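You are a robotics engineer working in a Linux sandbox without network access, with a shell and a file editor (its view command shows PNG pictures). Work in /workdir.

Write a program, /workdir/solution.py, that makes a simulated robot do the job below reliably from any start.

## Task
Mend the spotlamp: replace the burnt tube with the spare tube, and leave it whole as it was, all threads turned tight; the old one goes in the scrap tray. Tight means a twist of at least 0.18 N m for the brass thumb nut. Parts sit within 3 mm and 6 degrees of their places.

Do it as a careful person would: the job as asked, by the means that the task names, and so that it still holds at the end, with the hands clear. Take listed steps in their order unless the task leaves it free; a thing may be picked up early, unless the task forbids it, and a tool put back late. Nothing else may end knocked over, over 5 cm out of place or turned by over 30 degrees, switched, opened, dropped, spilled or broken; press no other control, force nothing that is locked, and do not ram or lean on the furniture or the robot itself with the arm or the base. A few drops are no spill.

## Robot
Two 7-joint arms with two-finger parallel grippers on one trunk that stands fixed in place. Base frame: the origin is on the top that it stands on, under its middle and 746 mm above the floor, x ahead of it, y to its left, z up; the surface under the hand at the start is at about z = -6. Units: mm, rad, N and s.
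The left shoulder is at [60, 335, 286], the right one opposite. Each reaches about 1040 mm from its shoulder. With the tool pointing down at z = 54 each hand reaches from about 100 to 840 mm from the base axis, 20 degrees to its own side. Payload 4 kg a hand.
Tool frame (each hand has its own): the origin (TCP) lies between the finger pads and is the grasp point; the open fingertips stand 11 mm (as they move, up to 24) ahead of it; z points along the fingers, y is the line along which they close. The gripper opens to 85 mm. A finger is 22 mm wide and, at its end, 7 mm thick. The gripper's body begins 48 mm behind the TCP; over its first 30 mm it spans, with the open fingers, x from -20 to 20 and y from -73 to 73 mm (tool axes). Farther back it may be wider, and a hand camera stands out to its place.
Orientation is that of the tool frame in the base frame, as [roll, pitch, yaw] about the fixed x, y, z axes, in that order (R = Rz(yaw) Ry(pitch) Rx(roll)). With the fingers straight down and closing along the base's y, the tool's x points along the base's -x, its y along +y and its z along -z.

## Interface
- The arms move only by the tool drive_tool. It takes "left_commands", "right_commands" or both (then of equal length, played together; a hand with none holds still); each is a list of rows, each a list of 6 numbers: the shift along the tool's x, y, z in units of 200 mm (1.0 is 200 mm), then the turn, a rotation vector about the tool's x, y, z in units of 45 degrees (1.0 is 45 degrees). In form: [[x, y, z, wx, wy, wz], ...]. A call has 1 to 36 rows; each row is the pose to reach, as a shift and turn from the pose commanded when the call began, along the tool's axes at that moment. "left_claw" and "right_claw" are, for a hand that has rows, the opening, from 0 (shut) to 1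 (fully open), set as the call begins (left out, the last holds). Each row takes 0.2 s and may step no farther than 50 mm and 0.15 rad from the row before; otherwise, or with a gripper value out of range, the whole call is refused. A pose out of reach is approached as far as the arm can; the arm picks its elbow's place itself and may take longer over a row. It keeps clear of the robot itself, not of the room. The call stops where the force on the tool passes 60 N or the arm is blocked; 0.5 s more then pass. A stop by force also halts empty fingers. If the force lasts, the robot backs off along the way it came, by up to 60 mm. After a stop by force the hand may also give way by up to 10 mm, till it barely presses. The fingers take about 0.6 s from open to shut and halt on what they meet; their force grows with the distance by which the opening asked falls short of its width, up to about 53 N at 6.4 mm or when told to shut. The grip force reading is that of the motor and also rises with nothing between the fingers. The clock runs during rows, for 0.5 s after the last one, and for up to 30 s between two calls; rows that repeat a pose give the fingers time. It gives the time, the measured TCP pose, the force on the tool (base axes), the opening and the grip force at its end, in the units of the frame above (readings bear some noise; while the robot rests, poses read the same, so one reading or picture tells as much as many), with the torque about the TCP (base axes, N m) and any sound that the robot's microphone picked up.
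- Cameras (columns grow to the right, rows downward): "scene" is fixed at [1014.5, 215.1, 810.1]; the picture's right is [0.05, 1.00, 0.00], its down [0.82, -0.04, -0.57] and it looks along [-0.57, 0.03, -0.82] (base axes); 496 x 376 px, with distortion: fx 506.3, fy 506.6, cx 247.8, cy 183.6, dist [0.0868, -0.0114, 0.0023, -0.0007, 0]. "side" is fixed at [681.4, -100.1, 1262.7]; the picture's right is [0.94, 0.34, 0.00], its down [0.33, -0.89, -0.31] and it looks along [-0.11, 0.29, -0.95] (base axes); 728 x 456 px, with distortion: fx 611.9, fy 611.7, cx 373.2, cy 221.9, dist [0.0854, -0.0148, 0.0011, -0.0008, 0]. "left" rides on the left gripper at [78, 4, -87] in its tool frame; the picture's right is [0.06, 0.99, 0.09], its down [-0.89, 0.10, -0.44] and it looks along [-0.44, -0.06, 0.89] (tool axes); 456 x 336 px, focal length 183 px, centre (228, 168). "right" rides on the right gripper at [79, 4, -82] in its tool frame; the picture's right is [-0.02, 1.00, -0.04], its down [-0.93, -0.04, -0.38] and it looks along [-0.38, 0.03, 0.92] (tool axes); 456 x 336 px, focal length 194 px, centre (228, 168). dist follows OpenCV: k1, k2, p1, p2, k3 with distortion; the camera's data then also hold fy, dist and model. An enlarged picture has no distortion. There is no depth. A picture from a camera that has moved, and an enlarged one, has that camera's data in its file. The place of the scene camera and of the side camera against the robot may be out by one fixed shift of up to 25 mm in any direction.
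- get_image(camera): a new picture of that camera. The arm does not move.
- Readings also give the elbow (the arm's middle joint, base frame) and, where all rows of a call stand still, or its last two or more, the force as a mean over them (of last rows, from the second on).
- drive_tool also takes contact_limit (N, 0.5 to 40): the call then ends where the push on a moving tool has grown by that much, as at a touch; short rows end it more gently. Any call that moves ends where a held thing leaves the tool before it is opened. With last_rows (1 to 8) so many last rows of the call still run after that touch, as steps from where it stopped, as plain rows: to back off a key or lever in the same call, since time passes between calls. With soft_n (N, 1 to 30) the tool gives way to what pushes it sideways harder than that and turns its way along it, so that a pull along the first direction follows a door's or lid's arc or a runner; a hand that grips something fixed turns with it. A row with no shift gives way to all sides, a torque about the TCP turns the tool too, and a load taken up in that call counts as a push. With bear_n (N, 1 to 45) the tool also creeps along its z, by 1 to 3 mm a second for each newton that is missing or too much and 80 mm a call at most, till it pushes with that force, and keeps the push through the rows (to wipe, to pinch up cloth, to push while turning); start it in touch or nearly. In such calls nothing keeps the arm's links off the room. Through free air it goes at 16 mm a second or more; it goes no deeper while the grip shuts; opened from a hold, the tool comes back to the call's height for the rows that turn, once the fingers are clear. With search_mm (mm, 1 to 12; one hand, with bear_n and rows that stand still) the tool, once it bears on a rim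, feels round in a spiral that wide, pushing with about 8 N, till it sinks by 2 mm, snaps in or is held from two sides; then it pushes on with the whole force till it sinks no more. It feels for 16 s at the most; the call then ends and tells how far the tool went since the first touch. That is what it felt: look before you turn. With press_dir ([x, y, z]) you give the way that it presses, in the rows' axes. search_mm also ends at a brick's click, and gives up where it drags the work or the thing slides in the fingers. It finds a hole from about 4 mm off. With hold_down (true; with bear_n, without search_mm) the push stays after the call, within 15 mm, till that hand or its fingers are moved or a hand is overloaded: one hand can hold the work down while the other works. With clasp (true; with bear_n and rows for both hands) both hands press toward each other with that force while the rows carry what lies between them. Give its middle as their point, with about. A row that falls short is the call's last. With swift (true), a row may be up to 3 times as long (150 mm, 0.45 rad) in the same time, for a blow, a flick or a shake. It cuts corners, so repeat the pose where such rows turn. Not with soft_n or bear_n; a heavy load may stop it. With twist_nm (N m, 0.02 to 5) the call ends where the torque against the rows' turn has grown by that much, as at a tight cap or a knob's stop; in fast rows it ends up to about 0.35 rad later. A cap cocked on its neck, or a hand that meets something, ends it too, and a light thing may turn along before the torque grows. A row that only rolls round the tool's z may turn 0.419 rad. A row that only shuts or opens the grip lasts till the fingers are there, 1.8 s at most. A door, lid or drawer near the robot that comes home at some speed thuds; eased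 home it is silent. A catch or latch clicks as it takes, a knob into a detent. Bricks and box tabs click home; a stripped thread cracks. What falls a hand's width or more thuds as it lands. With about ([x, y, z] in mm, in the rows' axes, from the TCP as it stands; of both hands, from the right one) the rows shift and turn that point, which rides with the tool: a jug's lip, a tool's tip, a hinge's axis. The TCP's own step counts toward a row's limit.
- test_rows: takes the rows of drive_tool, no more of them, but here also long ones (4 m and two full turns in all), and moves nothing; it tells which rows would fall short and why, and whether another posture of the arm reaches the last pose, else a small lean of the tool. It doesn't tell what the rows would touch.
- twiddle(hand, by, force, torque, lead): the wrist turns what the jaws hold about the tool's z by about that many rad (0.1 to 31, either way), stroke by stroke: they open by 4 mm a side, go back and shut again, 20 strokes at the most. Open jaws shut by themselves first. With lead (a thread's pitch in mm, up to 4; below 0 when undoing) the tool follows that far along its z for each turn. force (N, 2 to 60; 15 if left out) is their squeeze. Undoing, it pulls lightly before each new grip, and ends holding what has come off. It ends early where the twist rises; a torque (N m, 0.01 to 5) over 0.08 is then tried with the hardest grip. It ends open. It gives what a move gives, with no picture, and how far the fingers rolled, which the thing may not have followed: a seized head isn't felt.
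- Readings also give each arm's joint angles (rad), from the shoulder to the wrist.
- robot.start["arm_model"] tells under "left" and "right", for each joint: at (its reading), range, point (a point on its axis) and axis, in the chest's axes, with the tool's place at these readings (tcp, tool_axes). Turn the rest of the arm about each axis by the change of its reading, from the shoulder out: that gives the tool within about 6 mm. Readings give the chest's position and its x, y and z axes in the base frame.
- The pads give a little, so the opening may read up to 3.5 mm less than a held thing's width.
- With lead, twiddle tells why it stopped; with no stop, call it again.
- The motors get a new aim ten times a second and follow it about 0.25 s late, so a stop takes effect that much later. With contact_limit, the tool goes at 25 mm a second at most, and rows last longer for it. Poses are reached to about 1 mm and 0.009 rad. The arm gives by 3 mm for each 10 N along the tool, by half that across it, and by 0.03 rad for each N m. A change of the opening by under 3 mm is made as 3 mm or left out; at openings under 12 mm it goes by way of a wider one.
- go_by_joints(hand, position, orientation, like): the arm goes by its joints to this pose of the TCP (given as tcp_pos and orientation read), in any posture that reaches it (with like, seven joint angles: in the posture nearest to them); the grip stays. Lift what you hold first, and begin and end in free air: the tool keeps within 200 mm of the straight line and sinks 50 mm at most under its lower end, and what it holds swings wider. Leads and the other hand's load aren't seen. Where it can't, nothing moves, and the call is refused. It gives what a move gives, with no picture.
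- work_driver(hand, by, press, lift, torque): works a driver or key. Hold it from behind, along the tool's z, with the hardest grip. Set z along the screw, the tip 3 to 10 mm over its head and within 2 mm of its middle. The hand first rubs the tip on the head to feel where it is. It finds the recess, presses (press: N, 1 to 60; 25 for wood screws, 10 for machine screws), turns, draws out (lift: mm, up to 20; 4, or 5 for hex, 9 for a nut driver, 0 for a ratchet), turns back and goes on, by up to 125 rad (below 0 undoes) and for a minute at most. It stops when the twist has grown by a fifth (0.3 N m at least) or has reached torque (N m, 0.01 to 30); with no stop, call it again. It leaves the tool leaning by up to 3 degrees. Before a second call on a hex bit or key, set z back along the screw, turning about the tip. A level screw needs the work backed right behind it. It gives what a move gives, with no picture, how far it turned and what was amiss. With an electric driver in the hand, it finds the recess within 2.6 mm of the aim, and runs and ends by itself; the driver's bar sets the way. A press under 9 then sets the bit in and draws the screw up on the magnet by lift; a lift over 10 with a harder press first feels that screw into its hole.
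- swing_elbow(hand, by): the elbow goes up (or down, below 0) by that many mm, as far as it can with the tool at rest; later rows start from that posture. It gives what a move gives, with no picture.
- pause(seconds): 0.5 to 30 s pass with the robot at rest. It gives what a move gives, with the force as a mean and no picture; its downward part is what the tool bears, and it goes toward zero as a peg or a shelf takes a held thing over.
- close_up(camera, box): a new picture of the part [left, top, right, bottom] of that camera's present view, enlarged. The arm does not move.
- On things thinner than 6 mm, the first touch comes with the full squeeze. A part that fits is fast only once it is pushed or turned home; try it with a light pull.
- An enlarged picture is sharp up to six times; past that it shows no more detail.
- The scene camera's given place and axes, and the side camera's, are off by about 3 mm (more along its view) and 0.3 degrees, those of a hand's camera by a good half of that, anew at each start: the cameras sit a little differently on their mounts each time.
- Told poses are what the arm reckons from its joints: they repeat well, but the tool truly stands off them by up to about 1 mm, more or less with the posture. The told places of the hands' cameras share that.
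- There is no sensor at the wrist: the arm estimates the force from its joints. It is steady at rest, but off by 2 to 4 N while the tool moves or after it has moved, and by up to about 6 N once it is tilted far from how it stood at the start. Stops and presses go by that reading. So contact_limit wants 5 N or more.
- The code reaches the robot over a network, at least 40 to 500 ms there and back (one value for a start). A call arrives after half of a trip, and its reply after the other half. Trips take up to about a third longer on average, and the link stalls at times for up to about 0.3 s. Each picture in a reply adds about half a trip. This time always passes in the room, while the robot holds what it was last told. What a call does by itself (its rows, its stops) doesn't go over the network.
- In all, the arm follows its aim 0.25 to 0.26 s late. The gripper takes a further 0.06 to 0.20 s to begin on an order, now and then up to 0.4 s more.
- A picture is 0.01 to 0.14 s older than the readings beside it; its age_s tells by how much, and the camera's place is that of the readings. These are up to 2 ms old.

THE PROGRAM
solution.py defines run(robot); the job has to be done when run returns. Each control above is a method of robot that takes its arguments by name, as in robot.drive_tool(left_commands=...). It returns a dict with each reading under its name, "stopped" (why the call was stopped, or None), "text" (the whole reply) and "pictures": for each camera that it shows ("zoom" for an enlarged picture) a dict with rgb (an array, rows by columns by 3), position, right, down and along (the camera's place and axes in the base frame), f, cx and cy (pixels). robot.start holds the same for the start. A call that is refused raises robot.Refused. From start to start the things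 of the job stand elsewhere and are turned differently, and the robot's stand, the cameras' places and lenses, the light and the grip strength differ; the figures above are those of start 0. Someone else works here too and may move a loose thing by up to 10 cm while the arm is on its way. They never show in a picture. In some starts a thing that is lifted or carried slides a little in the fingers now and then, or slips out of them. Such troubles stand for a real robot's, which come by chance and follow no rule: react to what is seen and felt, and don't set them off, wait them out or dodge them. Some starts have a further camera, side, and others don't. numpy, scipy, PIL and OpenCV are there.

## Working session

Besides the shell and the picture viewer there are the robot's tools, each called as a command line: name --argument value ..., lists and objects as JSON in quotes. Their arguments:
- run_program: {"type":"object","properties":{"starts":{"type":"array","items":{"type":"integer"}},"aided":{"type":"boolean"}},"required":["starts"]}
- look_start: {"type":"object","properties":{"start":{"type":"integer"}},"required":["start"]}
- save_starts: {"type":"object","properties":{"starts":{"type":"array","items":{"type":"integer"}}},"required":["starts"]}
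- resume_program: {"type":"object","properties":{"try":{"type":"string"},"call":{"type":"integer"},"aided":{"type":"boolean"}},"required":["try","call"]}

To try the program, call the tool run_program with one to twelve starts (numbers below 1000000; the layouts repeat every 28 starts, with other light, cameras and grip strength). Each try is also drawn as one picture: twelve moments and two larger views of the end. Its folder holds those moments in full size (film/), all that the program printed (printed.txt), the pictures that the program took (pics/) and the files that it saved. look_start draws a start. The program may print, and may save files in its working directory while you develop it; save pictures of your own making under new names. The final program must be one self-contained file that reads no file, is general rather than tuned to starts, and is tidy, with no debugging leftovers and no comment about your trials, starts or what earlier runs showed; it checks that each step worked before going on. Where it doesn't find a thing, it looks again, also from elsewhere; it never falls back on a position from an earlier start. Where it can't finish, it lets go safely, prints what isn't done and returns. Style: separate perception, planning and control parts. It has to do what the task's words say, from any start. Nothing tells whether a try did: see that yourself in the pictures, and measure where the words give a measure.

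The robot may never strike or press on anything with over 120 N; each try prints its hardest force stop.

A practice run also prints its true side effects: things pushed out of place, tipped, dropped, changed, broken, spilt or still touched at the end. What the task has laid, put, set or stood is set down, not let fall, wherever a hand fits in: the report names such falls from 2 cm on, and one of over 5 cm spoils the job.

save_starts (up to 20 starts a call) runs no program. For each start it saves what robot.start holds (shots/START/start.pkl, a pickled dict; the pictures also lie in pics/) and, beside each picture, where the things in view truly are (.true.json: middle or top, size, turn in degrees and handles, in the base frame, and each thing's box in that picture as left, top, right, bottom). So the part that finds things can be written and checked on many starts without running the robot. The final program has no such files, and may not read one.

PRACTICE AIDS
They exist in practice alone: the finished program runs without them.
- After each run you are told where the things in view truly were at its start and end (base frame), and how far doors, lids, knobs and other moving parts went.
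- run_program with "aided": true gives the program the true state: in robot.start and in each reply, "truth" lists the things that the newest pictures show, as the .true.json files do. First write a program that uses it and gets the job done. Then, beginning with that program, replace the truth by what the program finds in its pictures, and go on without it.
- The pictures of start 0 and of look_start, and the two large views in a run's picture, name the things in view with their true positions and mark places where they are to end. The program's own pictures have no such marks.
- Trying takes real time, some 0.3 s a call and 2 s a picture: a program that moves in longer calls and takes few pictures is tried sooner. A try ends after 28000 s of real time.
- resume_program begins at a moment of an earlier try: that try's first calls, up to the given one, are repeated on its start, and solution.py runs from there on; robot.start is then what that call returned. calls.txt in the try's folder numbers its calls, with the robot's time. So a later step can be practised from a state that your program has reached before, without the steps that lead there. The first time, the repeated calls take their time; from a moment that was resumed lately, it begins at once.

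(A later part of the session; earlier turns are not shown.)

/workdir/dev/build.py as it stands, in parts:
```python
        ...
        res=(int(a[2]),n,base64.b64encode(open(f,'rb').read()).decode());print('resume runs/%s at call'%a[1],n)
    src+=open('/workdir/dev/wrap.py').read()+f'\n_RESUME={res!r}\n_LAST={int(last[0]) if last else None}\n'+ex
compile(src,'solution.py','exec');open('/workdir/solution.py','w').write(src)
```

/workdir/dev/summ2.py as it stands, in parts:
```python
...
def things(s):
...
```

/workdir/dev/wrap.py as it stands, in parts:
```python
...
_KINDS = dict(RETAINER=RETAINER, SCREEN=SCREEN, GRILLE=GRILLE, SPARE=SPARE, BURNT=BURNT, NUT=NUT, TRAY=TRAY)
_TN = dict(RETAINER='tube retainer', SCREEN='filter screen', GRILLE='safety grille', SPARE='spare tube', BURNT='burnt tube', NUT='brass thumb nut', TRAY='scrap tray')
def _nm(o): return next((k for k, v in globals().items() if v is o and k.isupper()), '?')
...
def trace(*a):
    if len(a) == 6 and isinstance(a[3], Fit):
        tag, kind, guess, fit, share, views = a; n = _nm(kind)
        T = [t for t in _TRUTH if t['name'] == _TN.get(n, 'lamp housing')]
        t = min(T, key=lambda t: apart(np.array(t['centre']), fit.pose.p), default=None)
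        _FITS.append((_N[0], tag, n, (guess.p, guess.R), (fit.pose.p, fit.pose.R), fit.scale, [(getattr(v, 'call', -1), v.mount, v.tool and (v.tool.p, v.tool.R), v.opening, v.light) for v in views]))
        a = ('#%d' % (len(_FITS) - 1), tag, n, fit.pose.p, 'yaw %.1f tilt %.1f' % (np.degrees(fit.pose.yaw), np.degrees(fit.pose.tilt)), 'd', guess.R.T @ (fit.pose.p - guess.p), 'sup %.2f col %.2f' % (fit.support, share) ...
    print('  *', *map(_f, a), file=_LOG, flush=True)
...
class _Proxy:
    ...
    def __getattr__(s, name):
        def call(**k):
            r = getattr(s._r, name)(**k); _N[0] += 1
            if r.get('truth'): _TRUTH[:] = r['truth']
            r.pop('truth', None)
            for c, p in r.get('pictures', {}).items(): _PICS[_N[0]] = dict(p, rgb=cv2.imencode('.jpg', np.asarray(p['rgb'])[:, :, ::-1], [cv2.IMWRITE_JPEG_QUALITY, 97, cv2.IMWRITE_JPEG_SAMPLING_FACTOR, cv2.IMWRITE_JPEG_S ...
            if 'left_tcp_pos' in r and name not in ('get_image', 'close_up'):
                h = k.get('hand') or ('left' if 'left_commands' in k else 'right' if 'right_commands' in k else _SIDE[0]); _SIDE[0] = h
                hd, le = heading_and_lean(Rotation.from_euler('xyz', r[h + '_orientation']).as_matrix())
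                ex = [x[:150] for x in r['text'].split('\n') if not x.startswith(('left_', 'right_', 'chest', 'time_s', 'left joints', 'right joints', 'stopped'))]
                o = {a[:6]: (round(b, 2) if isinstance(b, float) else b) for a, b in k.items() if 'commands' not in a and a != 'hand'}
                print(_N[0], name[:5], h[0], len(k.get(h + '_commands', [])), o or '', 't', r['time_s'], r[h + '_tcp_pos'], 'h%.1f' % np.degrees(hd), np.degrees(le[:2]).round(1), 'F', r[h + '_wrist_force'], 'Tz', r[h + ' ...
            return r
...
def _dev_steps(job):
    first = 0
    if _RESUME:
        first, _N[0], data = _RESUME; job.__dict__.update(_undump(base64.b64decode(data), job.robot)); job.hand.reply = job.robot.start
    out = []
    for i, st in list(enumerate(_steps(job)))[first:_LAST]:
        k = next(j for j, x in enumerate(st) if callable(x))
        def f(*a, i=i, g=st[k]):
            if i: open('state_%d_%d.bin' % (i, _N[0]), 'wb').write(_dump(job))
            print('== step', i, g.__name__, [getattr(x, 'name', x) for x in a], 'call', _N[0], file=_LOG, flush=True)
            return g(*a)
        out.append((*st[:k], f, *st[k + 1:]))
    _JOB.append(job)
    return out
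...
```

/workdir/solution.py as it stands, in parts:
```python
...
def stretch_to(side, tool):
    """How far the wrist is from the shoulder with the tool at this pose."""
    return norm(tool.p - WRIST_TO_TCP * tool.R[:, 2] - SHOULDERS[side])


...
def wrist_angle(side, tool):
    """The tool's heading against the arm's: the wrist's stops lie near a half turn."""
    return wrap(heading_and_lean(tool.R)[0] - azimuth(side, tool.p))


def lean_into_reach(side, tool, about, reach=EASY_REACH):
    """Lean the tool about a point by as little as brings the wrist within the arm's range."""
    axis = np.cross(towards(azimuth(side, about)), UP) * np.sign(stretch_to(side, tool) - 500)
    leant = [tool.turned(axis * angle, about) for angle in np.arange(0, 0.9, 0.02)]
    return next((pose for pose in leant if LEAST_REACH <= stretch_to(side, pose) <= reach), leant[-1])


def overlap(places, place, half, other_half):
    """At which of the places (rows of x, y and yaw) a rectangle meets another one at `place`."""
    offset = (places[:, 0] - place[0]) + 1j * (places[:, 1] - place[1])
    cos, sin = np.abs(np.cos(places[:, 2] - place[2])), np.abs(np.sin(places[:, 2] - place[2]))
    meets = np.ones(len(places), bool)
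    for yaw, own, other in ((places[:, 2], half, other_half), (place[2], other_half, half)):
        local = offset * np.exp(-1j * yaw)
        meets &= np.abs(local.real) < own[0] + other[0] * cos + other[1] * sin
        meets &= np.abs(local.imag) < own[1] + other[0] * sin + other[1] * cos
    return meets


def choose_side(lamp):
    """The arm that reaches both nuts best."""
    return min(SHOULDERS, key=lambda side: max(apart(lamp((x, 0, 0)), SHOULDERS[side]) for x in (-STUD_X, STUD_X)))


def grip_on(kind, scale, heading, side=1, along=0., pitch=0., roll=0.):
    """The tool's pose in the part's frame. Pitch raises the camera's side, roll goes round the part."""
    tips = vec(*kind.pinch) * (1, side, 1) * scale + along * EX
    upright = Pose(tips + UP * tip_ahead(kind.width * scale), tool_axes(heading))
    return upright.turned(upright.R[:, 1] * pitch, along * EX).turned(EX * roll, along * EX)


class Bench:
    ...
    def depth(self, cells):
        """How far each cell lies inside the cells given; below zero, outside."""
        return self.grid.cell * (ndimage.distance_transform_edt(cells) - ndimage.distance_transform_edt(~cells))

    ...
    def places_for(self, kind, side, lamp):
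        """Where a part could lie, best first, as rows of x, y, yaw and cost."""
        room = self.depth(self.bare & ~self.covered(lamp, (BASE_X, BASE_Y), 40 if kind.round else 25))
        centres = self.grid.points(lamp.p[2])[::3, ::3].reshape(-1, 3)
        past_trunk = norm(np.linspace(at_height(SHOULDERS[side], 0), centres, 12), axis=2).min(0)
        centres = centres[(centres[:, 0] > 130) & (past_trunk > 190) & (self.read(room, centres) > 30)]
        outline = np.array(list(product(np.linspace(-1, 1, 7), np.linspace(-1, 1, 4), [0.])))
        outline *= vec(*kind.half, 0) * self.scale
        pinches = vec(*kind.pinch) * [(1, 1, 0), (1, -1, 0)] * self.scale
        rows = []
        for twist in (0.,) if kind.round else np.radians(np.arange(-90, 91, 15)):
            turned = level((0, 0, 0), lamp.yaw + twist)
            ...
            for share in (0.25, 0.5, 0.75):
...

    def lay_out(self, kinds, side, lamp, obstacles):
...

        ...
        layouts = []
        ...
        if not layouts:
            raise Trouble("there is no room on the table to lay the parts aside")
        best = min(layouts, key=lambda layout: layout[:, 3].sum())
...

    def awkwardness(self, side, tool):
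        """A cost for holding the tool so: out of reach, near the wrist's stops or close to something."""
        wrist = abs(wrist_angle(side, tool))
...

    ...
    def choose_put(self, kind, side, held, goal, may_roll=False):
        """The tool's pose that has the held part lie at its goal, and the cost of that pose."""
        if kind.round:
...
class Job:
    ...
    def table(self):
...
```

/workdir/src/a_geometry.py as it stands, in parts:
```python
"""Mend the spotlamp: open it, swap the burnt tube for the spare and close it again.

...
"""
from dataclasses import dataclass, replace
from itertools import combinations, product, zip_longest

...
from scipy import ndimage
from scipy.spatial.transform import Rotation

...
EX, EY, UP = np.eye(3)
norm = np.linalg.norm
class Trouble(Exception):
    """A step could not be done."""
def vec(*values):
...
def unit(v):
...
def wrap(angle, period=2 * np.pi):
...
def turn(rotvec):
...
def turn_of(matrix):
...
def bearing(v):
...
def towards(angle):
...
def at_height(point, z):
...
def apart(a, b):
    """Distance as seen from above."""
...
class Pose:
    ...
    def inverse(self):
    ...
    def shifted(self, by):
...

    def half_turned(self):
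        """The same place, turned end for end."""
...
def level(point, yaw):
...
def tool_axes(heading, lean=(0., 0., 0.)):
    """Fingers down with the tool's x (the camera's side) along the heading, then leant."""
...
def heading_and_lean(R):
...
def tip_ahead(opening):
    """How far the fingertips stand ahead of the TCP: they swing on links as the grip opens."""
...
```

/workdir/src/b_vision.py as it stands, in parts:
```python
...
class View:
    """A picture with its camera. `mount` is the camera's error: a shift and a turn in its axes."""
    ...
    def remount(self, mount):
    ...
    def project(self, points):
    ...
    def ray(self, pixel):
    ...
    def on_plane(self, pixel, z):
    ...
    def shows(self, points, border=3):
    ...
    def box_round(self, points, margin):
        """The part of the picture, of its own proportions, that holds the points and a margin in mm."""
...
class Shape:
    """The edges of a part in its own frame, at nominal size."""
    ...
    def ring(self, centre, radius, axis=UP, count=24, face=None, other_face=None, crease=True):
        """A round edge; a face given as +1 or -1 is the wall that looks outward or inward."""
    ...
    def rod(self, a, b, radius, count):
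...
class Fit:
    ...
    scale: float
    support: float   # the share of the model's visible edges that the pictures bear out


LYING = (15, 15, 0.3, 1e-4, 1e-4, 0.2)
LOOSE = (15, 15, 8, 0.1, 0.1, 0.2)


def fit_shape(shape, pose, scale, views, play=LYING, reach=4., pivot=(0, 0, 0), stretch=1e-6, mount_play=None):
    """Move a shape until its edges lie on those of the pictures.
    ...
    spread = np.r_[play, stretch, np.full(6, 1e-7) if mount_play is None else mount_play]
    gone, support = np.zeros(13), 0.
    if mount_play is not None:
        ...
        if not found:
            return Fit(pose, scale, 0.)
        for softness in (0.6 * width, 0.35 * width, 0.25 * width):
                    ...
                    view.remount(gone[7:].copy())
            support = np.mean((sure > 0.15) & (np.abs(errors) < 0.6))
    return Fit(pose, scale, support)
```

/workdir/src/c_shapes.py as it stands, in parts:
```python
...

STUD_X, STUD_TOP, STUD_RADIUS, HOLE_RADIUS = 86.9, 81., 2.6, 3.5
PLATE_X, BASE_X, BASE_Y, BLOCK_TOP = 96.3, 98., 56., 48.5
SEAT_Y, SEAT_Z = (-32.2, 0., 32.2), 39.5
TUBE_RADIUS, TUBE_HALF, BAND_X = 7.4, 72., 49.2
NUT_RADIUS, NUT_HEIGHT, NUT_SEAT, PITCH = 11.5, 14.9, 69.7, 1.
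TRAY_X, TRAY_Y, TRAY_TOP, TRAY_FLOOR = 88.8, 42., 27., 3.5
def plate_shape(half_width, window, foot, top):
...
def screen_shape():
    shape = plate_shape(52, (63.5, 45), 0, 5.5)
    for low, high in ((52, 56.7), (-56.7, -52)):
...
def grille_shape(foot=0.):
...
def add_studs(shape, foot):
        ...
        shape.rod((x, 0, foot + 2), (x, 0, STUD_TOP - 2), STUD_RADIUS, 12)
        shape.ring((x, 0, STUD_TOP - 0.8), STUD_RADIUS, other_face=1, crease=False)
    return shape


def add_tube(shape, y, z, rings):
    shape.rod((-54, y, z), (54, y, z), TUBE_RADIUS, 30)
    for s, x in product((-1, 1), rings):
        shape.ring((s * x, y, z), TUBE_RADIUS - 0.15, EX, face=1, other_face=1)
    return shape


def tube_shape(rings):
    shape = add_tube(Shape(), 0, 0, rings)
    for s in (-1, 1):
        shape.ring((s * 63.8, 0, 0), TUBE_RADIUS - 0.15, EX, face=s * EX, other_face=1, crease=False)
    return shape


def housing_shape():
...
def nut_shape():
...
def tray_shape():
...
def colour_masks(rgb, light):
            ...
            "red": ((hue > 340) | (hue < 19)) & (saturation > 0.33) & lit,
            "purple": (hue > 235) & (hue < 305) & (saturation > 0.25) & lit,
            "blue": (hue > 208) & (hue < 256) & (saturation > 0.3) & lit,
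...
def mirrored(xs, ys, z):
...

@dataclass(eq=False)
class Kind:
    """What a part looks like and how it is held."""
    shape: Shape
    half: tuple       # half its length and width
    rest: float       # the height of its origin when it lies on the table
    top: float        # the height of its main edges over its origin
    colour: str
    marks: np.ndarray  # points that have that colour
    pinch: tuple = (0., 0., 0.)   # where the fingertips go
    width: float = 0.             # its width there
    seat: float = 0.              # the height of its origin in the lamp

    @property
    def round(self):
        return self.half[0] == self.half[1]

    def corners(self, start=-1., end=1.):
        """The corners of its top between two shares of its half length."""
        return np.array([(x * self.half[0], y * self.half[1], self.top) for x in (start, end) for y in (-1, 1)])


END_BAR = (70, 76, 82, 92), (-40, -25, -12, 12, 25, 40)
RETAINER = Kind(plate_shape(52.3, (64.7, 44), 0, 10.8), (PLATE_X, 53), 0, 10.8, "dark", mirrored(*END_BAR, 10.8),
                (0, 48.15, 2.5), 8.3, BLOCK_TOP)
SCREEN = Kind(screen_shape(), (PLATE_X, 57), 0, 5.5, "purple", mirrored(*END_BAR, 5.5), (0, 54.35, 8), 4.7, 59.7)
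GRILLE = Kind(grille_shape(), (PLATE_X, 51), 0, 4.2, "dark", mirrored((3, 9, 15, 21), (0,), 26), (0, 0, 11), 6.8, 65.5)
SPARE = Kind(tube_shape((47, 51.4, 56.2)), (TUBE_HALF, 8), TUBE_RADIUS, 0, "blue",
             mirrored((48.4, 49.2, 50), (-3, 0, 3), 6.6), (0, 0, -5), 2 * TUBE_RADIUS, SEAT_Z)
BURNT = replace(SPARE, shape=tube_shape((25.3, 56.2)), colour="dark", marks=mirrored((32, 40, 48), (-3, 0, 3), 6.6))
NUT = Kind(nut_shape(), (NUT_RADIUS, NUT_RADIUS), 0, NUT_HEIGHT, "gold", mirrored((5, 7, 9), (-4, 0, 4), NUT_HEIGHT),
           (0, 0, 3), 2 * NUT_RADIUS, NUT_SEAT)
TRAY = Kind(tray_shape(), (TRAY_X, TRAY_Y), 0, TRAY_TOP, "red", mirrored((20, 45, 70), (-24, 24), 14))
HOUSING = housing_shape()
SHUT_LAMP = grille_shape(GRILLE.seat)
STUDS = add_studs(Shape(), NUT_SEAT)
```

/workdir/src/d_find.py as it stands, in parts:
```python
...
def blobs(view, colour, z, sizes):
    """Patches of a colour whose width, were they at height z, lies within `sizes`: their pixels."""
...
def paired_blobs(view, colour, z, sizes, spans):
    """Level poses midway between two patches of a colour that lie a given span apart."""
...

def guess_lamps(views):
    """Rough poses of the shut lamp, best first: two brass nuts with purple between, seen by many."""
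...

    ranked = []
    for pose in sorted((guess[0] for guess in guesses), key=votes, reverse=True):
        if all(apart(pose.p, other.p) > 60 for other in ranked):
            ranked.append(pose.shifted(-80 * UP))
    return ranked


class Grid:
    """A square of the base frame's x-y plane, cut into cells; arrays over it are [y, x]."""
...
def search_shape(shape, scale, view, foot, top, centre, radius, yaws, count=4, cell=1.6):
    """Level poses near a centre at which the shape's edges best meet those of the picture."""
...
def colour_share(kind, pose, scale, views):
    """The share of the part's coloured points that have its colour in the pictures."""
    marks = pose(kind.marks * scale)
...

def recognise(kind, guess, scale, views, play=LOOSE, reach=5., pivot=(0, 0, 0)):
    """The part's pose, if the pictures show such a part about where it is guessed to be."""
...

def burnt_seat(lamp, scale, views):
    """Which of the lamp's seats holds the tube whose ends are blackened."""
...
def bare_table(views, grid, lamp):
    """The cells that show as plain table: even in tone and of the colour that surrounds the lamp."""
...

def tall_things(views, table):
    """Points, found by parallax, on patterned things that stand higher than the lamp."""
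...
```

View /workdir/view/a.png

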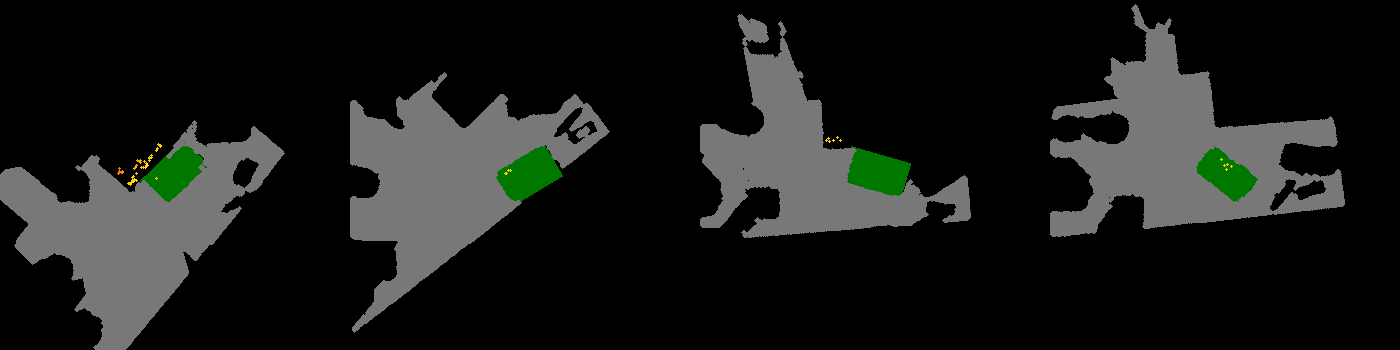

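```bash
cd /workdir && python3 - <<'E'
p=open('src/d_find.py').read()
a=p.index('def tall_things')
p=p[:a]+'''def tall_things(pairs, table):
    """Points on patterned things that stand high over the table, found by parallax in pairs of views."""
    points = [np.empty((0, 3))]
    for one, two in pairs:
        greys = [cv2.cvtColor(view.rgb, cv2.COLOR_RGB2GRAY) for view in (one, two)]
        corners = cv2.goodFeaturesToTrack(greys[0], 700, 0.01, 5).reshape(-1, 2)
        expected = two.project(one.on_plane(corners, table + 130)).astype(np.float32)
        tracked, found, _ = cv2.calcOpticalFlowPyrLK(*greys, corners, expected, winSize=(13, 13), maxLevel=2,
                                                     flags=cv2.OPTFLOW_USE_INITIAL_FLOW)
        a, b, base = one.ray(corners), two.ray(tracked), two.eye - one.eye
        across = np.cross(a, b)
        met = one.eye + a * ((np.cross(base, b) * across).sum(1) / ((across ** 2).sum(1) + 1e-9))[:, None]
        alike = [cv2.matchTemplate(*(cv2.getRectSubPix(grey, (13, 13), pixel) for grey, pixel in zip(greys, pixels)),
                                   cv2.TM_CCOEFF_NORMED)[0, 0] > 0.85 for pixels in zip(corners, tracked)]
        points.append(met[(found[:, 0] > 0) & alike & (np.abs(unit(across) @ base) < 1.2)
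                          & one.shows(met) & two.shows(met)])
    points = np.concatenate(points)
    points = points[(points[:, 2] > table + 50) & (points[:, 2] < table + 310)]
    return points[KDTree(points).query_ball_point(points, 25, return_length=True) > 4]


'''
a=p.index('def recognise');b=p.index('def burnt_seat')
p=p[:a]+'''def recognise(kind, guesses, scale, views, play=None, pivot=(0, 0, 0)):
    """The part's pose, if the pictures show such a part about where it is guessed to be."""
    fit = max((fit_shape(kind.shape, guess, scale, views, play or kind.play, reach, pivot)
               for guess in guesses for reach in (1.2, 3., 8.)), key=lambda f: f.support)
    share = colour_share(kind, fit.pose, scale, views)
    trace("recognise", kind, guesses[0], fit, share, views)  # DEV
    return fit.pose if fit.support > 0.72 and share > 0.3 else None


def guess_places(kind, scale, view, foot, centre, radius):
    """Rough poses, best first, at which a wide picture seems to show such a part lying at this height."""
    z = foot + kind.top * scale
    if kind.round:
        guesses = [level(at_height(view.on_plane(pixels.mean(0), z - 5), foot), 0.)
                   for pixels in blobs(view, "gold", z, (13, 50))]
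    else:
        guesses = search_shape(kind.shape, scale, view, foot, kind.top, centre, radius,
                               np.linspace(0, np.pi, 72, endpoint=False), count=8, cell=2.)
    if kind is SPARE:
        span = 2 * BAND_X * scale
        guesses += [pose.shifted(-5 * UP) for pose in paired_blobs(view, "blue", z + 5, (2, 18), (0.9 * span, 1.2 * span))]
    fits = [fit_shape(kind.shape, guess, scale, [view], kind.play, 7.) for guess in guesses
            if apart(guess.p, centre) < radius]
    rated = [(fit.support + 0.4 * colour_share(kind, fit.pose, scale, [view]), fit.pose) for fit in fits]
    trace("rated", [(round(r, 2), g.p.round()) for r, g in sorted(rated, key=lambda pair: -pair[0])[:3]])  # DEV
    return distinct([pose for rating, pose in sorted(rated, key=lambda pair: -pair[0]) if rating > 0.65], 12)


'''+p[b:]
p=p.replace('''    ranked = []
    for pose in sorted((guess[0] for guess in guesses), key=votes, reverse=True):
        if all(apart(pose.p, other.p) > 60 for other in ranked):
            ranked.append(pose.shifted(-80 * UP))
    return ranked
''','''    return [pose.shifted(-80 * UP)
            for pose in distinct(sorted((guess[0] for guess in guesses), key=votes, reverse=True), 60)]
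''').replace('def guess_lamps(','''def distinct(poses, gap):
    """The poses without those that lie within the gap of an earlier one."""
    kept = []
    for pose in poses:
        if all(apart(pose.p, other.p) > gap for other in kept):
            kept.append(pose)
    return kept


def guess_lamps(''').replace('def burnt_seat(','''def fit_shut_lamp(guess, view):
    """The shut lamp's pose and size in one picture from above; the two are not yet told apart well."""
    yaws = guess.yaw + np.arange(-0.2, 0.21, 0.025)
    fits = [fit_shape(SHUT_LAMP, pose, scale, [view], stretch=0.05) for scale in np.arange(0.91, 1.14, 0.03)
            for pose in search_shape(SHUT_LAMP, scale, view, guess.p[2], NUT_SEAT, guess.p, 50, yaws, 1)]
    return max(fits, key=lambda fit: fit.support, default=Fit(guess, 1., 0.))


def burnt_seat(''')
open('src/d_find.py','w').write(p)

p=open('src/c_shapes.py').read()
p=p.replace('''        shape.ring((x, 0, STUD_TOP - 0.8), STUD_RADIUS, other_face=1, crease=False)
''','''        shape.ring((x, 0, STUD_TOP - 0.8), STUD_RADIUS, other_face=1, crease=False)
        shape.ring((x, 0, STUD_TOP), STUD_RADIUS - 0.75)
''').replace("(64.7, 44), 0, 10.8), (PLATE_X, 53), 0, 10.8, \"dark\", mirrored(*END_BAR, 10.8)","(64.7, 44), 0, 11.2), (PLATE_X, 53), 0, 11.2, \"dark\", mirrored(*END_BAR, 11.2)").replace("(63.5, 45), 0, 5.5)","(63.5, 45), 0, 6)").replace("86.9, 81., 2.6, 3.5","86.7, 81., 2.6, 3.5")
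p=p.replace('''            "dark":''','''            "pale": (value > 0.6 * light) & (saturation < 0.35),
            "dark":''').replace('(hue < 305) & (saturation > 0.25)','(hue < 305) & (saturation > 0.15)')
a=p.index('@dataclass(eq=False)\nclass Kind')
p=p[:a]+'''@dataclass(eq=False)
class Kind:
    """What a part looks like and how it is held."""
    shape: Shape
    half: tuple                   # half its length and width
    top: float                    # the height of its main edges over its origin
    colour: str
    marks: np.ndarray             # points that have that colour
    pinch: tuple = (0., 0., 0.)   # where the fingertips go
    width: float = 0.             # its width there
    seat: float = 0.              # the height of its origin in the lamp
    rest: float = 0.              # and on the table
    play: tuple = (15, 15, 8, 0.1, 0.1, 0.2)     # how far it may lie off a guess
    slack: tuple = (6, 1, 4, 0.02, 0.08, 0.02)   # how far it may shift in the fingers

    @property
    def round(self):
        return self.half[0] == self.half[1]

    @property
    def tubular(self):
        return self.rest > 0

    def corners(self, start=-1., end=1.):
        """The corners of its top between two shares of its half length."""
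        return np.array([(x * self.half[0], y * self.half[1], self.top) for x in (start, end) for y in (-1, 1)])


END_BAR = (70, 76, 82, 90), (-40, -25, -12, 12, 25, 40)
HOUSING = Kind(housing_shape(), (BASE_X, BASE_Y), BLOCK_TOP, "pale", mirrored(*END_BAR, BLOCK_TOP), play=LYING)
RETAINER = Kind(plate_shape(52.3, (64.7, 44), 0, 11.2), (PLATE_X, 53), 11.2, "dark", mirrored(*END_BAR, 11.2),
                pinch=(0, 48.15, 2.5), width=8.3, seat=BLOCK_TOP)
SCREEN = Kind(screen_shape(), (PLATE_X, 57), 6, "purple", mirrored(*END_BAR, 6),
              pinch=(0, 54.35, 8.5), width=4.7, seat=59.8)
GRILLE = Kind(grille_shape(), (PLATE_X, 51), 4.2, "dark", mirrored((9, 15, 19, 23), (0,), 26),
              pinch=(0, 0, 11), width=6.8, seat=65.5)
SPARE = Kind(tube_shape((47, 51.4, 56.2)), (TUBE_HALF, 8), 0, "blue", mirrored((48.4, 49.2, 50), (-3, 0, 3), 6.6),
             pinch=(0, 0, -5), width=2 * TUBE_RADIUS, seat=SEAT_Z, rest=TUBE_RADIUS,
             play=(15, 15, 12, FIXED, 0.15, 0.2), slack=(6, 1, 4, FIXED, 0.08, 0.02))
BURNT = replace(SPARE, shape=tube_shape((25.3, 56.2)), colour="dark", marks=mirrored((32, 40, 48), (-3, 0, 3), 6.6))
NUT = Kind(nut_shape(), (NUT_RADIUS, NUT_RADIUS), NUT_HEIGHT, "gold", mirrored((5, 7, 9), (-4, 0, 4), NUT_HEIGHT),
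           pinch=(0, 0, 3), width=2 * NUT_RADIUS, seat=NUT_SEAT,
           play=(15, 15, 0.3, FIXED, FIXED, FIXED), slack=(4, 1, 0.3, FIXED, FIXED, FIXED))
TRAY = Kind(tray_shape(), (TRAY_X, TRAY_Y), TRAY_TOP, "red", mirrored((20, 45, 70), (-38, 38), 24),
            play=(15, 15, 3, FIXED, FIXED, 0.2))
SHUT_LAMP = grille_shape(GRILLE.seat)
STUDS = add_studs(Shape(), NUT_SEAT)


'''
p=p.replace('''def add_tube(shape, y, z, rings):
    shape.rod((-54, y, z), (54, y, z), TUBE_RADIUS, 30)
    for s, x in product((-1, 1), rings):
        shape.ring((s * x, y, z), TUBE_RADIUS - 0.15, EX, face=1, other_face=1)
    return shape


def tube_shape(rings):
    shape = add_tube(Shape(), 0, 0, rings)
    for s in (-1, 1):
''','''def tube_shape(rings):
    shape = Shape()
    shape.rod((-54, 0, 0), (54, 0, 0), TUBE_RADIUS, 30)
    for s in (-1, 1):
        for x in rings:
            shape.ring((s * x, 0, 0), TUBE_RADIUS - 0.15, EX, face=1, other_face=1)
''')
open('src/c_shapes.py','w').write(p)
p=open('src/b_vision.py').read()
p=p.replace('''LYING = (15, 15, 0.3, 1e-4, 1e-4, 0.2)
LOOSE = (15, 15, 8, 0.1, 0.1, 0.2)
''','''FIXED = 1e-4
LYING = (15, 15, 0.3, FIXED, FIXED, 0.2)
''')
open('src/b_vision.py','w').write(p)
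p=open('src/a_geometry.py').read()
p=p.replace('from scipy.spatial.transform','from scipy.spatial import KDTree\nfrom scipy.spatial.transform')
open('src/a_geometry.py','w').write(p)
E
cat > src/f_plan.py <<'E'
# ======================================================================================
# Planning
# ======================================================================================

SHOULDERS = {"left": vec(60, 335, 286), "right": vec(60, -335, 286)}
WRIST_TO_TCP, LEAST_REACH, EASY_REACH, FULL_REACH = 309.5, 250., 712., 731.
HAND_BALLS = np.array([(0, 0, 0, 24), (0, 36, -45, 36), (0, -36, -45, 36), (82, 0, -102, 34),
                       (0, 0, -110, 48), (0, 0, -180, 48), (0, 0, -250, 48)], float)


def stretch_to(side, tool):
    """How far the wrist is from the shoulder with the tool at this pose."""
    return norm(tool.p - WRIST_TO_TCP * tool.R[:, 2] - SHOULDERS[side])


def azimuth(side, point):
    return bearing(point - SHOULDERS[side])


def wrist_angle(side, tool):
    """The tool's heading against the arm's: the wrist's stops lie near a half turn."""
    return wrap(heading_and_lean(tool.R)[0] - azimuth(side, tool.p))


def lean_into_reach(side, tool, about=None, reach=FULL_REACH):
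    """Lean the tool about a point by as little as brings the wrist within the arm's range."""
    about = tool((0, 0, 24)) if about is None else about
    axis = np.cross(towards(azimuth(side, about)), UP) * np.sign(stretch_to(side, tool) - 500)
    for _ in range(70):
        if LEAST_REACH <= stretch_to(side, tool) <= reach:
            break
        tool = tool.turned(0.0125 * axis, about)
    return tool


def choose_side(lamp):
    """The arm that reaches both nuts best."""
    return min(SHOULDERS, key=lambda side: max(apart(lamp((x, 0, 0)), SHOULDERS[side]) for x in (-STUD_X, STUD_X)))


def stations(side, wrist, start, target):
    """Two poses as (x, y, z, heading, lean), the way round between them that avoids the wrist's stops."""
    first, last = (np.hstack([pose.p, *heading_and_lean(pose.R)]) for pose in (start, target))
    swing = azimuth(side, target.p) - azimuth(side, start.p)
    last[3] = first[3] + wrap(wrist + last[3] - first[3] - swing) - wrist + swing
    return first, last


def path_through(side, stops, stride=45.):
    """Poses along straight lines from station to station, with a short rest at each."""
    path = []
    for a, b in zip(stops, stops[1:]):
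        step = b - a
        count = int(max(norm(step[:3]) / stride, (abs(step[3]) + norm(step[4:])) / 0.135)) + 1
        path += [*np.linspace(a, b, count + 1)[1:], b] if step.any() else []
    return [lean_into_reach(side, Pose(s[:3], tool_axes(s[3], s[4:]))) for s in path + [stops[-1]]]


def overlap(places, place, half, other_half):
    """At which of the places (rows of x, y and yaw) a rectangle meets another one at `place`."""
    offset = (places[:, 0] - place[0]) + 1j * (places[:, 1] - place[1])
    cos, sin = np.abs(np.cos(places[:, 2] - place[2])), np.abs(np.sin(places[:, 2] - place[2]))
    meets = np.ones(len(places), bool)
    for yaw, own, other in ((places[:, 2], half, other_half), (place[2], other_half, half)):
        local = offset * np.exp(-1j * yaw)
        meets &= np.abs(local.real) < own[0] + other[0] * cos + other[1] * sin
        meets &= np.abs(local.imag) < own[1] + other[0] * sin + other[1] * cos
    return meets


def grip_on(kind, scale, heading, flank=1, along=0., pitch=0., roll=0.):
    """The tool's pose in the part's frame. Pitch raises the camera's side, roll goes round the part."""
    tips = vec(*kind.pinch) * (1, flank, 1) * scale + along * EX
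    upright = Pose(tips + UP * tip_ahead(kind.width * scale), tool_axes(heading))
    return upright.turned(upright.R[:, 1] * pitch, along * EX).turned(EX * roll, along * EX)


class Bench:
    """What stands on the table and where it is bare; from that, the ways, grips and places for one arm."""

    def __init__(self, side, pairs, lamp, scale):
        self.side, self.scale, self.grid = side, scale, Grid(lamp.p, 700, 4.)
        self.low = bare_table([pair[0] for pair in pairs], self.grid, lamp) | self.by_lamp(lamp, 25)
        self.headroom = self.depth(self.low)
        tall = tall_things(pairs, lamp.p[2])
        self.tall = KDTree(tall[~self.by_lamp(lamp, 20, tall)])

    def by_lamp(self, lamp, margin, points=None):
        """Which points, or cells of the map, lie over the lamp or within a margin round it."""
        local = np.abs(lamp.inverse()(self.grid.points(0.) if points is None else points))
        return (local[..., :2] < np.multiply(HOUSING.half, self.scale) + margin).all(-1)

    def depth(self, cells):
        """How far each cell lies inside the cells given; below zero, outside."""
        return self.grid.cell * (ndimage.distance_transform_edt(cells) - ndimage.distance_transform_edt(~cells))

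    def read(self, layer, points):
        index = np.clip(self.grid.index(points), 0, self.grid.count - 1)
        return layer[index[..., 1], index[..., 0]]

    def clearance(self, tool, balls=HAND_BALLS):
        """The gap between the hand and the nearest tall thing."""
        return min((self.tall.query(tool(balls[:, :3]))[0] - balls[:, 3]).min(), 100)

    def route(self, wrist, start, target, balls, lamp, stride):
        """A way up, across and down on which the balls clear the lamp, low things and tall things."""
        first, last = stations(self.side, wrist, start, target)
        aside = np.r_[np.cross(unit(at_height(target.p - start.p, 0)), UP), np.zeros(4)]
        best = (np.inf, None)
        for detour, share in [(0, 0.5)] + list(product((0, -60, 60, -130, 130), (0.5, 0, 1))):
            middle = (first + last) / 2 + detour * aside
            middle[3] = first[3] + share * (last[3] - first[3])
            stops = np.array([first, last] if (detour, share) == (0, 0.5) else [first, middle, last])
            height = 0.
            for pose in path_through(self.side, stops):
                centres = pose(balls[:, :3])
                ground = np.where(self.by_lamp(lamp, 25 + balls[:, 3:], centres), 94 * self.scale + 14, 46)
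                height = max(height, (lamp.p[2] + ground + balls[:, 3] + pose.p[2] - centres[:, 2]).max())
            stops[stops[:, 2] < height - 3, 2] = height
            path = path_through(self.side, [first, *stops, last], stride)
            gaps = [self.clearance(pose, balls) for pose in path]
            lack = max(min(gaps[0], gaps[-1], 40) - 5 - min(gaps), 0)
            best = min(best, (10 * lack + len(path), path), key=lambda pair: pair[0])
            if not lack:
                break
        return best[1]

    def places_for(self, kind, lamp):
        """Where a part could lie, best first, as rows of x, y, yaw and cost."""
        shoulder = at_height(SHOULDERS[self.side], 0)
        room = self.depth(self.low & ~self.by_lamp(lamp, 40 if kind.round else 25))
        centres = self.grid.points(lamp.p[2])[::3, ::3].reshape(-1, 3)
        past_trunk = norm(np.linspace(shoulder, centres, 12), axis=2).min(0)
        centres = centres[(centres[:, 0] > 130) & (past_trunk > 190) & (self.read(room, centres) > 30)]
        outline = np.array(list(product(np.linspace(-1, 1, 7), np.linspace(-1, 1, 4), [0.])))
        outline *= vec(*kind.half, 0) * self.scale
        pinches = vec(*kind.pinch) * [(1, 1, 0), (1, -1, 0)] * self.scale
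        rows = []
        for twist in (0.,) if kind.round else np.radians(np.arange(-90, 91, 15)):
            turned = level((0, 0, 0), lamp.yaw + twist)
            gap = self.read(room, centres[:, None] + turned(outline)).min(1)
            spans = norm(centres[:, None] + turned(pinches) - shoulder, axis=2)
            cost = norm(centres - lamp.p, axis=1) + 40 * abs(twist) + 8 * np.maximum(35 - gap, 0)
            cost += 3 * np.maximum(115 - self.read(self.headroom, centres), 0)
            cost += 1.5 * np.maximum(LEAST_REACH + 35 - spans.min(1), 0)
            for share in (0.25, 0.5, 0.75):
                passing = lamp.p + share * (centres - lamp.p)
                swept = passing[:, None] + level((0, 0, 0), lamp.yaw + share * twist)(outline)
                cost += 4 * np.maximum(-self.read(self.headroom, swept), 0).max(1)
                cost += 2 * np.maximum(80 - self.read(self.headroom, passing), 0)
            fit = (gap > 10) & (spans.max(1) > LEAST_REACH + 5) & (spans.max(1) < EASY_REACH - 30)
            rows.append(np.column_stack([centres[:, :2], np.full(len(cost), turned.yaw), cost])[fit])
        rows = np.concatenate(rows)
        return rows[np.argsort(rows[:, 3])]

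    def clear_of(self, kind, places, others):
        """The places at which a part leaves room for the fingers beside the others, given as (kind, pose)."""
        for other, pose in others:
            halves = (np.multiply(k.half, self.scale) + (11 if k.half[1] > 20 else 20) for k in (kind, other))
            places = places[~overlap(places, (*pose.p[:2], pose.yaw), *halves)]
        return places

    def lay_out(self, kinds, lamp, obstacles):
        """Places for parts that are clear of each other and of the obstacles."""
        options = [self.clear_of(kind, self.places_for(kind, lamp), obstacles) for kind in kinds]
        layouts = []
        for ranks in product(np.linspace(0, 0.99, 20) ** 2, repeat=min(2, len(kinds) - 1)):
            taken, total = [], 0.
            for kind, places, rank in zip_longest(kinds, options, ranks, fillvalue=0):
                places = self.clear_of(kind, places, taken)
                for x, y, yaw, cost in places[int(rank * len(places)):][:1]:
                    taken.append((kind, level((x, y, lamp.p[2] + kind.rest * self.scale), yaw)))
                    total += cost
            if len(taken) == len(kinds):
                layouts.append((total, [pose for _, pose in taken]))
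        if not layouts:
            raise Trouble("there is no room on the table to lay the parts aside")
        return min(layouts, key=lambda pair: pair[0])[1]

    def awkwardness(self, tool):
        """A cost for holding the tool so: out of reach, near the wrist's stops or close to something."""
        wrist = abs(wrist_angle(self.side, tool))
        stretch = stretch_to(self.side, tool.shifted(20 * UP))
        unknown_ground = np.clip(15 - self.read(self.headroom, tool(HAND_BALLS[1:4, :3])), 0, 80).sum()
        return (40 * max(stretch - EASY_REACH, LEAST_REACH + 10 - stretch, 0) + 10 * wrist + 600 * max(wrist - 2.1, 0)
                + 0.2 * unknown_ground + 0.2 * max(45 - self.clearance(tool), 0) ** 2)

    def choose_grip(self, kind, source, goal, lamp):
        """The grip that suits both taking the part and putting it at its goal."""
        if kind.round:
            grips = [(grip_on(kind, self.scale, heading), 0.) for heading in np.radians(np.arange(0, 360, 30))]
        elif kind.tubular:
            rolls = (0.,) if self.by_lamp(lamp, 0, source.p) else np.arange(-0.48, 0.5, 0.08)
            grips = [(grip_on(kind, self.scale, heading, 1, along, pitch, roll),
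                      abs(along) + 250 * abs(pitch) + 250 * abs(roll))
                     for heading, along, pitch, roll in product((0., np.pi), (0., -10., 10.),
                                                                np.arange(-0.32, 0.7, 0.08), rolls)]
        else:
            grips = [(grip_on(kind, self.scale, heading, flank), 0.) for heading in (0., np.pi) for flank in (1, -1)]
        best = (np.inf, None)
        for grip, price in sorted(grips, key=lambda pair: pair[1]):
            cost = price + self.strain(source * grip, lamp) if price < best[0] else np.inf
            if cost < best[0]:
                cost += self.choose_put(kind, grip.inverse(), goal, lamp)[1]
            best = min(best, (cost, grip), key=lambda pair: pair[0])
        return best[1]

    def choose_put(self, kind, held, goal, lamp):
        """The tool's pose that has the held part lie at its goal, and the cost of that pose."""
        if kind.round:
            options = [(level(goal.p, yaw), 0.) for yaw in np.radians(np.arange(0, 360, 30))]
        elif kind.tubular:
            upright = -np.arctan2(held.R[2, 1], -held.R[2, 2])
            rolls = (0.,) if self.by_lamp(lamp, 0, goal.p) else np.arange(-0.5, 0.55, 0.1)
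            options = [(Pose(way.p, way.R @ turn(EX * (upright + roll))), 250 * abs(roll))
                       for way in (goal, goal.half_turned()) for roll in rolls]
        else:
            options = [(goal, 0.)]
        tools = [(pose * held.inverse(), price) for pose, price in options]
        return min(((tool, price + self.strain(tool, lamp)) for tool, price in tools), key=lambda pair: pair[1])

    def strain(self, tool, lamp):
        """The awkwardness of a pose that is low enough for knuckles and camera to meet the lamp."""
        centres, radii = tool(HAND_BALLS[1:4, :3]), HAND_BALLS[1:4, 3]
        under = np.maximum(lamp.p[2] + 90 * self.scale + radii - centres[:, 2], 0)
        beside = self.by_lamp(lamp, radii[:, None], centres) & ~self.by_lamp(lamp, 5, tool((0, 0, 20)))
        return self.awkwardness(tool) + 5 * under[beside].sum()


E
cat > src/g_hand.py <<'E'
# ======================================================================================
# Control: one arm with its gripper and camera
# ======================================================================================

TOUCH = 6.5   # N: a push that counts as a touch
WIDE_OPEN = 85.
STILL = Pose(np.zeros(3), np.eye(3))


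class Hand:
    def __init__(self, robot, side):
        self.robot, self.side, self.reply = robot, side, robot.start
        self.mount, self.light = np.zeros(6), None
        self.lens = robot.start["pictures"].get(side) or robot.get_image(camera=side)["pictures"][side]
        first = View(self.lens)
        self.camera = self.pose.inverse() * Pose(first.eye, first.axes)

    def reading(self, name):
        return self.reply[f"{self.side}_{name}"]

    @property
    def pose(self):
        return Pose(vec(*self.reading("tcp_pos")), Rotation.from_euler("xyz", self.reading("orientation")).as_matrix())

    @property
    def heading(self):
        return heading_and_lean(self.pose.R)[0]

    @property
    def opening(self):
        return self.reading("grip_width")

    @property
    def wrist(self):
        return self.reading("joint angles")[6] * (-1 if self.side == "left" else 1)

    def drive(self, steps, opening=None, **options):
        """Play poses that are given from the present aim. Returns why it stopped, if it did."""
        rows = [[float(x) for x in (*step.p / 200, *turn_of(step.R) / (np.pi / 4))] for step in steps]
        options[f"{self.side}_commands"] = rows
        if opening is not None:
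            options[f"{self.side}_claw"] = float(np.clip(opening / WIDE_OPEN, 0, 1))
        self.reply = self.robot.drive_tool(**options)
        return self.reply["stopped"]

    def follow(self, path, opening=None):
        """Go along poses through free air."""
        poses = [self.pose]
        for pose in path:
            last = poses[-1]
            step = last.inverse() * pose
            count = int(max(norm(step.p) / 48, norm(turn_of(step.R)) / 0.145)) + 1
            poses += [last * step.part_way((k + 1) / count) for k in range(count)]
        while len(poses) > 1:
            steps = [poses[0].inverse() * pose for pose in poses[1:37]]
            steps = list(takewhile(lambda s: norm(turn_of(s.R)) < 3, steps))
            stopped = self.drive(steps, opening)
            if stopped:
                raise Trouble(stopped)
            poses = poses[len(steps):]
        if norm(self.pose.p - path[-1].p) > 8:
            raise Trouble("the arm does not reach that far")

    def travel(self, target, opening=None, stride=45.):
        self.follow(path_through(self.side, stations(self.side, self.wrist, self.pose, target), stride), opening)

    def trim(self, target, points, tolerance, tries=10):
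        """Nudge the tool till these points of it stand over their places at the target pose."""
        target = lean_into_reach(self.side, target)
        for attempt in range(tries):
            error = target(points) - self.pose(points)
            if norm(error[:, :2], axis=1).max() < tolerance * (1 + attempt / tries) and abs(error[:, 2].mean()) < 1:
                return
            stopped = self.drive([(self.pose.inverse() * target).part_way(0.7)] * 2)
            if stopped:
                raise Trouble(stopped)

    def slide(self, direction, legs, limit=TOUCH):
        """Go straight by (distance, stride) legs, or till the tool meets something: then tell why."""
        marks, gone, start = [], 0., self.pose
        for distance, stride in legs:
            if distance > 0:
                marks += list(gone + np.linspace(0, distance, int(distance / stride) + 2)[1:])
                gone += distance
        poses = [start] + [lean_into_reach(self.side, start.shifted(mark * direction), reach=FULL_REACH + 2)
                           for mark in marks]
        for first in range(0, len(marks), 36):
            steps = [poses[first].inverse() * pose for pose in poses[first + 1:first + 37]]
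            stopped = self.drive(steps, contact_limit=limit)
            if stopped:
                return stopped
        return None

    def set_fingers(self, opening):
        self.drive([STILL] * 3, opening)

    def twiddle(self, by, force, torque):
        """Turn a nut by finger strokes; returns why that ended early, or an empty text."""
        self.reply = self.robot.twiddle(hand=self.side, by=by, force=force, torque=torque,
                                        lead=float(np.copysign(PITCH, by)))
        return self.reply["stopped"] or ""

    def look(self, points=None, margin=10.):
        """A picture from the hand's camera, enlarged onto the points if there are any."""
        if points is None:
            picture = self.robot.get_image(camera=self.side)["pictures"][self.side]
        else:
            camera = self.pose * self.camera
            whole = View(dict(self.lens, position=camera.p, right=camera.R[:, 0], down=camera.R[:, 1],
                              along=camera.R[:, 2]), self.mount)
            picture = self._enlarge(whole.box_round(points, margin))
        return View(picture, self.mount, self.pose, self.opening, self.light)

    def look_wide(self):
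        """All that the camera sees, twice as fine as a plain picture: put together from its quarters."""
        rows, columns = (size // 2 for size in np.shape(self.lens["rgb"])[:2])
        tiles = [[self._enlarge([x, y, x + columns, y + rows]) for x in (0, columns)] for y in (0, rows)]
        rgb = np.vstack([np.hstack([tile["rgb"] for tile in row]) for row in tiles])
        return View(dict(tiles[0][0], rgb=rgb), self.mount, self.pose, self.opening, self.light)

    def look_in_depth(self):
        """Two plain pictures from places a little apart."""
        first = self.look()
        self.travel(self.pose.shifted(-35 * towards(azimuth(self.side, self.pose.p))))
        return first, self.look()

    def _enlarge(self, box):
        return self.robot.close_up(camera=self.side, box=box)["pictures"]["zoom"]

    def viewpoint(self, point, distance, heading, lean=(0., 0., 0.), slant=0.25):
        """The tool's pose that has the point this far under the camera, and `slant` of that behind it."""
        R = tool_axes(heading, lean)
        tool = Pose(point - R @ (self.camera.p + vec(-slant, 0, 1) * distance), R)
        return lean_into_reach(self.side, tool, point, EASY_REACH)


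E
python3 - <<'E'
p=open('/workdir/src/a_geometry.py').read()
p=p.replace('''    def half_turned(self):''','''    def part_way(self, share):
        return Pose(share * self.p, turn(share * turn_of(self.R)))

    def half_turned(self):''').replace('product, zip_longest','product, takewhile, zip_longest')
open('/workdir/src/a_geometry.py','w').write(p)
E
cat > src/h_job.py <<'E'
# ======================================================================================
# Control: getting to know the place
# ======================================================================================

HIGH = 370.   # a height of the TCP from which the hand clears all that stands on the table
MOUNT_PLAY = (2, 2, 6, 0.004, 0.004, 0.004)


def rise(hand):
    hand.travel(Pose(at_height(hand.pose.p, max(HIGH, hand.pose.p[2])), hand.pose.R))


def park(hand):
    """Take an arm out of the other one's way."""
    rest = SHOULDERS[hand.side] * (1, 1.5, 1) + (230, 0, 130)
    rise(hand)
    hand.travel(Pose(rest, tool_axes(azimuth(hand.side, rest) + 2 * np.sign(hand.wrist))))


def lamp_guesses(robot, hands, pictures):
    """Where the lamp may be: by the pictures at hand, then with the arms aside, then from the hands."""
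    def guesses(views):
        return [pose for pose in guess_lamps(views) if pose.p[0] > 200 and norm(pose.p) < 900][:2]

    yield from guesses([View(picture) for picture in pictures.values()])
    for hand in hands.values():
        park(hand)
    fixed = [camera for camera in robot.start["pictures"] if camera not in hands]
    yield from guesses([View(robot.get_image(camera=camera)["pictures"][camera]) for camera in fixed])
    for hand, share in product(hands.values(), (1., 0.2)):
        point = vec(520, share * SHOULDERS[hand.side][1], 0)
        take_over(hands, hand.side).travel(hand.viewpoint(point, 460, azimuth(hand.side, point)))
        yield from guesses([hand.look_wide()])


def take_over(hands, side):
    """Get one hand ready high over the table, with the other one parked."""
    for hand in hands.values():
        if hand.side != side:
            park(hand)
    rise(hands[side])
    return hands[side]


def sight_lamp(robot, hands, pictures):
    """Find the lamp; returns the hand that is to do the job, a first fit and the view that gave it."""
    for guess in lamp_guesses(robot, hands, pictures):
        hand = take_over(hands, choose_side(guess))
        top = guess((0, 0, NUT_SEAT))
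        hand.travel(hand.viewpoint(top, 360, azimuth(hand.side, top) + np.copysign(2.2, hand.wrist)))
        view = hand.look(top, 150)
        fit = fit_shut_lamp(guess, view)
        trace("sight", guess.p, fit.pose.p, fit.scale, fit.support)  # DEV
        if fit.support > 0.55:
            return hand, fit, view
    raise Trouble("the lamp is not to be found")


def look_round(hand, top):
    """Pairs of pictures all round the lamp, and of the table between the lamp and the robot."""
    way, near, pairs = np.sign(hand.wrist), at_height(0.55 * top, top[2]), [hand.look_in_depth()]
    for point, angle in ((near, 0.8), (top + 110 * towards(azimuth(hand.side, top)), 0.), (near, -0.8), (top, -2.2)):
        hand.travel(hand.viewpoint(point, 370, azimuth(hand.side, point) + way * angle))
        pairs.append(hand.look_in_depth())
    return pairs


def calibrate(hand, bench, fit, views):
    """Look at the lamp from four sides; from that, its pose and size and the error of the hand's camera."""
    top, way = fit.pose((0, 0, NUT_SEAT * fit.scale)), np.sign(hand.wrist)
    out = azimuth(hand.side, top)
    views = views + [hand.look(top, 120)]
    for angle, lean in ((2.3, way * towards(out)), (0.78, towards(out - np.pi / 2)),
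                        (-0.78, -way * towards(out)), (-2.3, np.zeros(3))):
        poses = [hand.viewpoint(top, 175, out + way * angle, size * lean) for size in (0.3, 0., -0.3)]
        hand.travel(max(poses, key=lambda pose: min(bench.clearance(pose), 30)))
        views += [hand.look(fit.pose((GRILLE.corners(*span) + GRILLE.seat * UP) * fit.scale), 8)
                  for span in ((-1, -0.3), (0.3, 1))]
    for reach in (7, 3):
        fit = fit_shape(SHUT_LAMP, fit.pose, fit.scale, views, (15, 15, 15, FIXED, FIXED, 0.2), reach,
                        stretch=0.05, mount_play=MOUNT_PLAY)
    trace("lamp", SHUT_LAMP, fit.pose, fit, 1, views); trace(fit.scale, views[0].mount)  # DEV
    if fit.support < 0.72:
        raise Trouble("the pictures of the lamp do not agree")
    hand.mount = views[0].mount
    return fit


# ======================================================================================
# Control: finding, taking and putting parts
# ======================================================================================

@dataclass(eq=False)
class Part:
    name: str
    kind: Kind
    fitted: bool = False      # whether it sits in the lamp
    seat: tuple = (0., 0.)    # where it belongs there
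    pose: Pose = None         # where it was last seen or left
    aside: Pose = None        # its place on the table while the lamp is open


class Fitter:
    """The working hand's skills. Each checks its outcome and raises Trouble where that is amiss."""

    def __init__(self, hand, bench, lamp, parts):
        self.hand, self.bench, self.lamp, self.scale, self.parts = hand, bench, lamp, bench.scale, parts
        self.table = lamp.p[2]
        self.busy = None   # the part that is being handled, till it lies where it should
        self.held = None   # its pose in the tool's frame, while the fingers have it

    def seat_of(self, part, z=None):
        return Pose(self.lamp(vec(*part.seat, part.kind.seat if z is None else z) * self.scale), self.lamp.R)

    def holds(self, kind):
        return abs(self.hand.opening - kind.width * self.scale) < 2.4 and self.hand.reading("grasp_force") > 5

    def fly(self, target, opening=None):
        """Go to a pose over and round what stands on the table."""
        hand, balls = self.hand, HAND_BALLS
        if self.held is not None:
            rim = np.vstack([self.busy.kind.corners(-share, share) for share in (1, 0.33)]) * (1, 1, 0) * self.scale
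            balls = np.vstack([balls, np.c_[self.held(rim), np.full(len(rim), self.busy.kind.rest)]])
        path = self.bench.route(hand.wrist, hand.pose, target, balls, self.lamp, 45 if self.held is None else 30)
        gap = min(self.bench.clearance(pose, balls) for pose in path); gap < 20 and trace("GAP", gap)  # DEV
        hand.follow(path, opening)

    # ---- looking

    def go_over(self, point, distance, yaw=None, slant=0.25):
        """Put the camera over a point, along or against the yaw if one is given. False if there is no room."""
        hand = self.hand
        headings = azimuth(hand.side, point) + np.arange(-2, 2.1, 0.5) if yaw is None else (yaw, yaw + np.pi)
        tool = min((hand.viewpoint(point, distance + extra, heading, slant=slant)
                    for heading, extra in product(headings, (0, 50, 120))),
                   key=lambda pose: self.bench.awkwardness(pose) + norm(pose.p - point) + 300 * norm(pose.R[:2, 2]))
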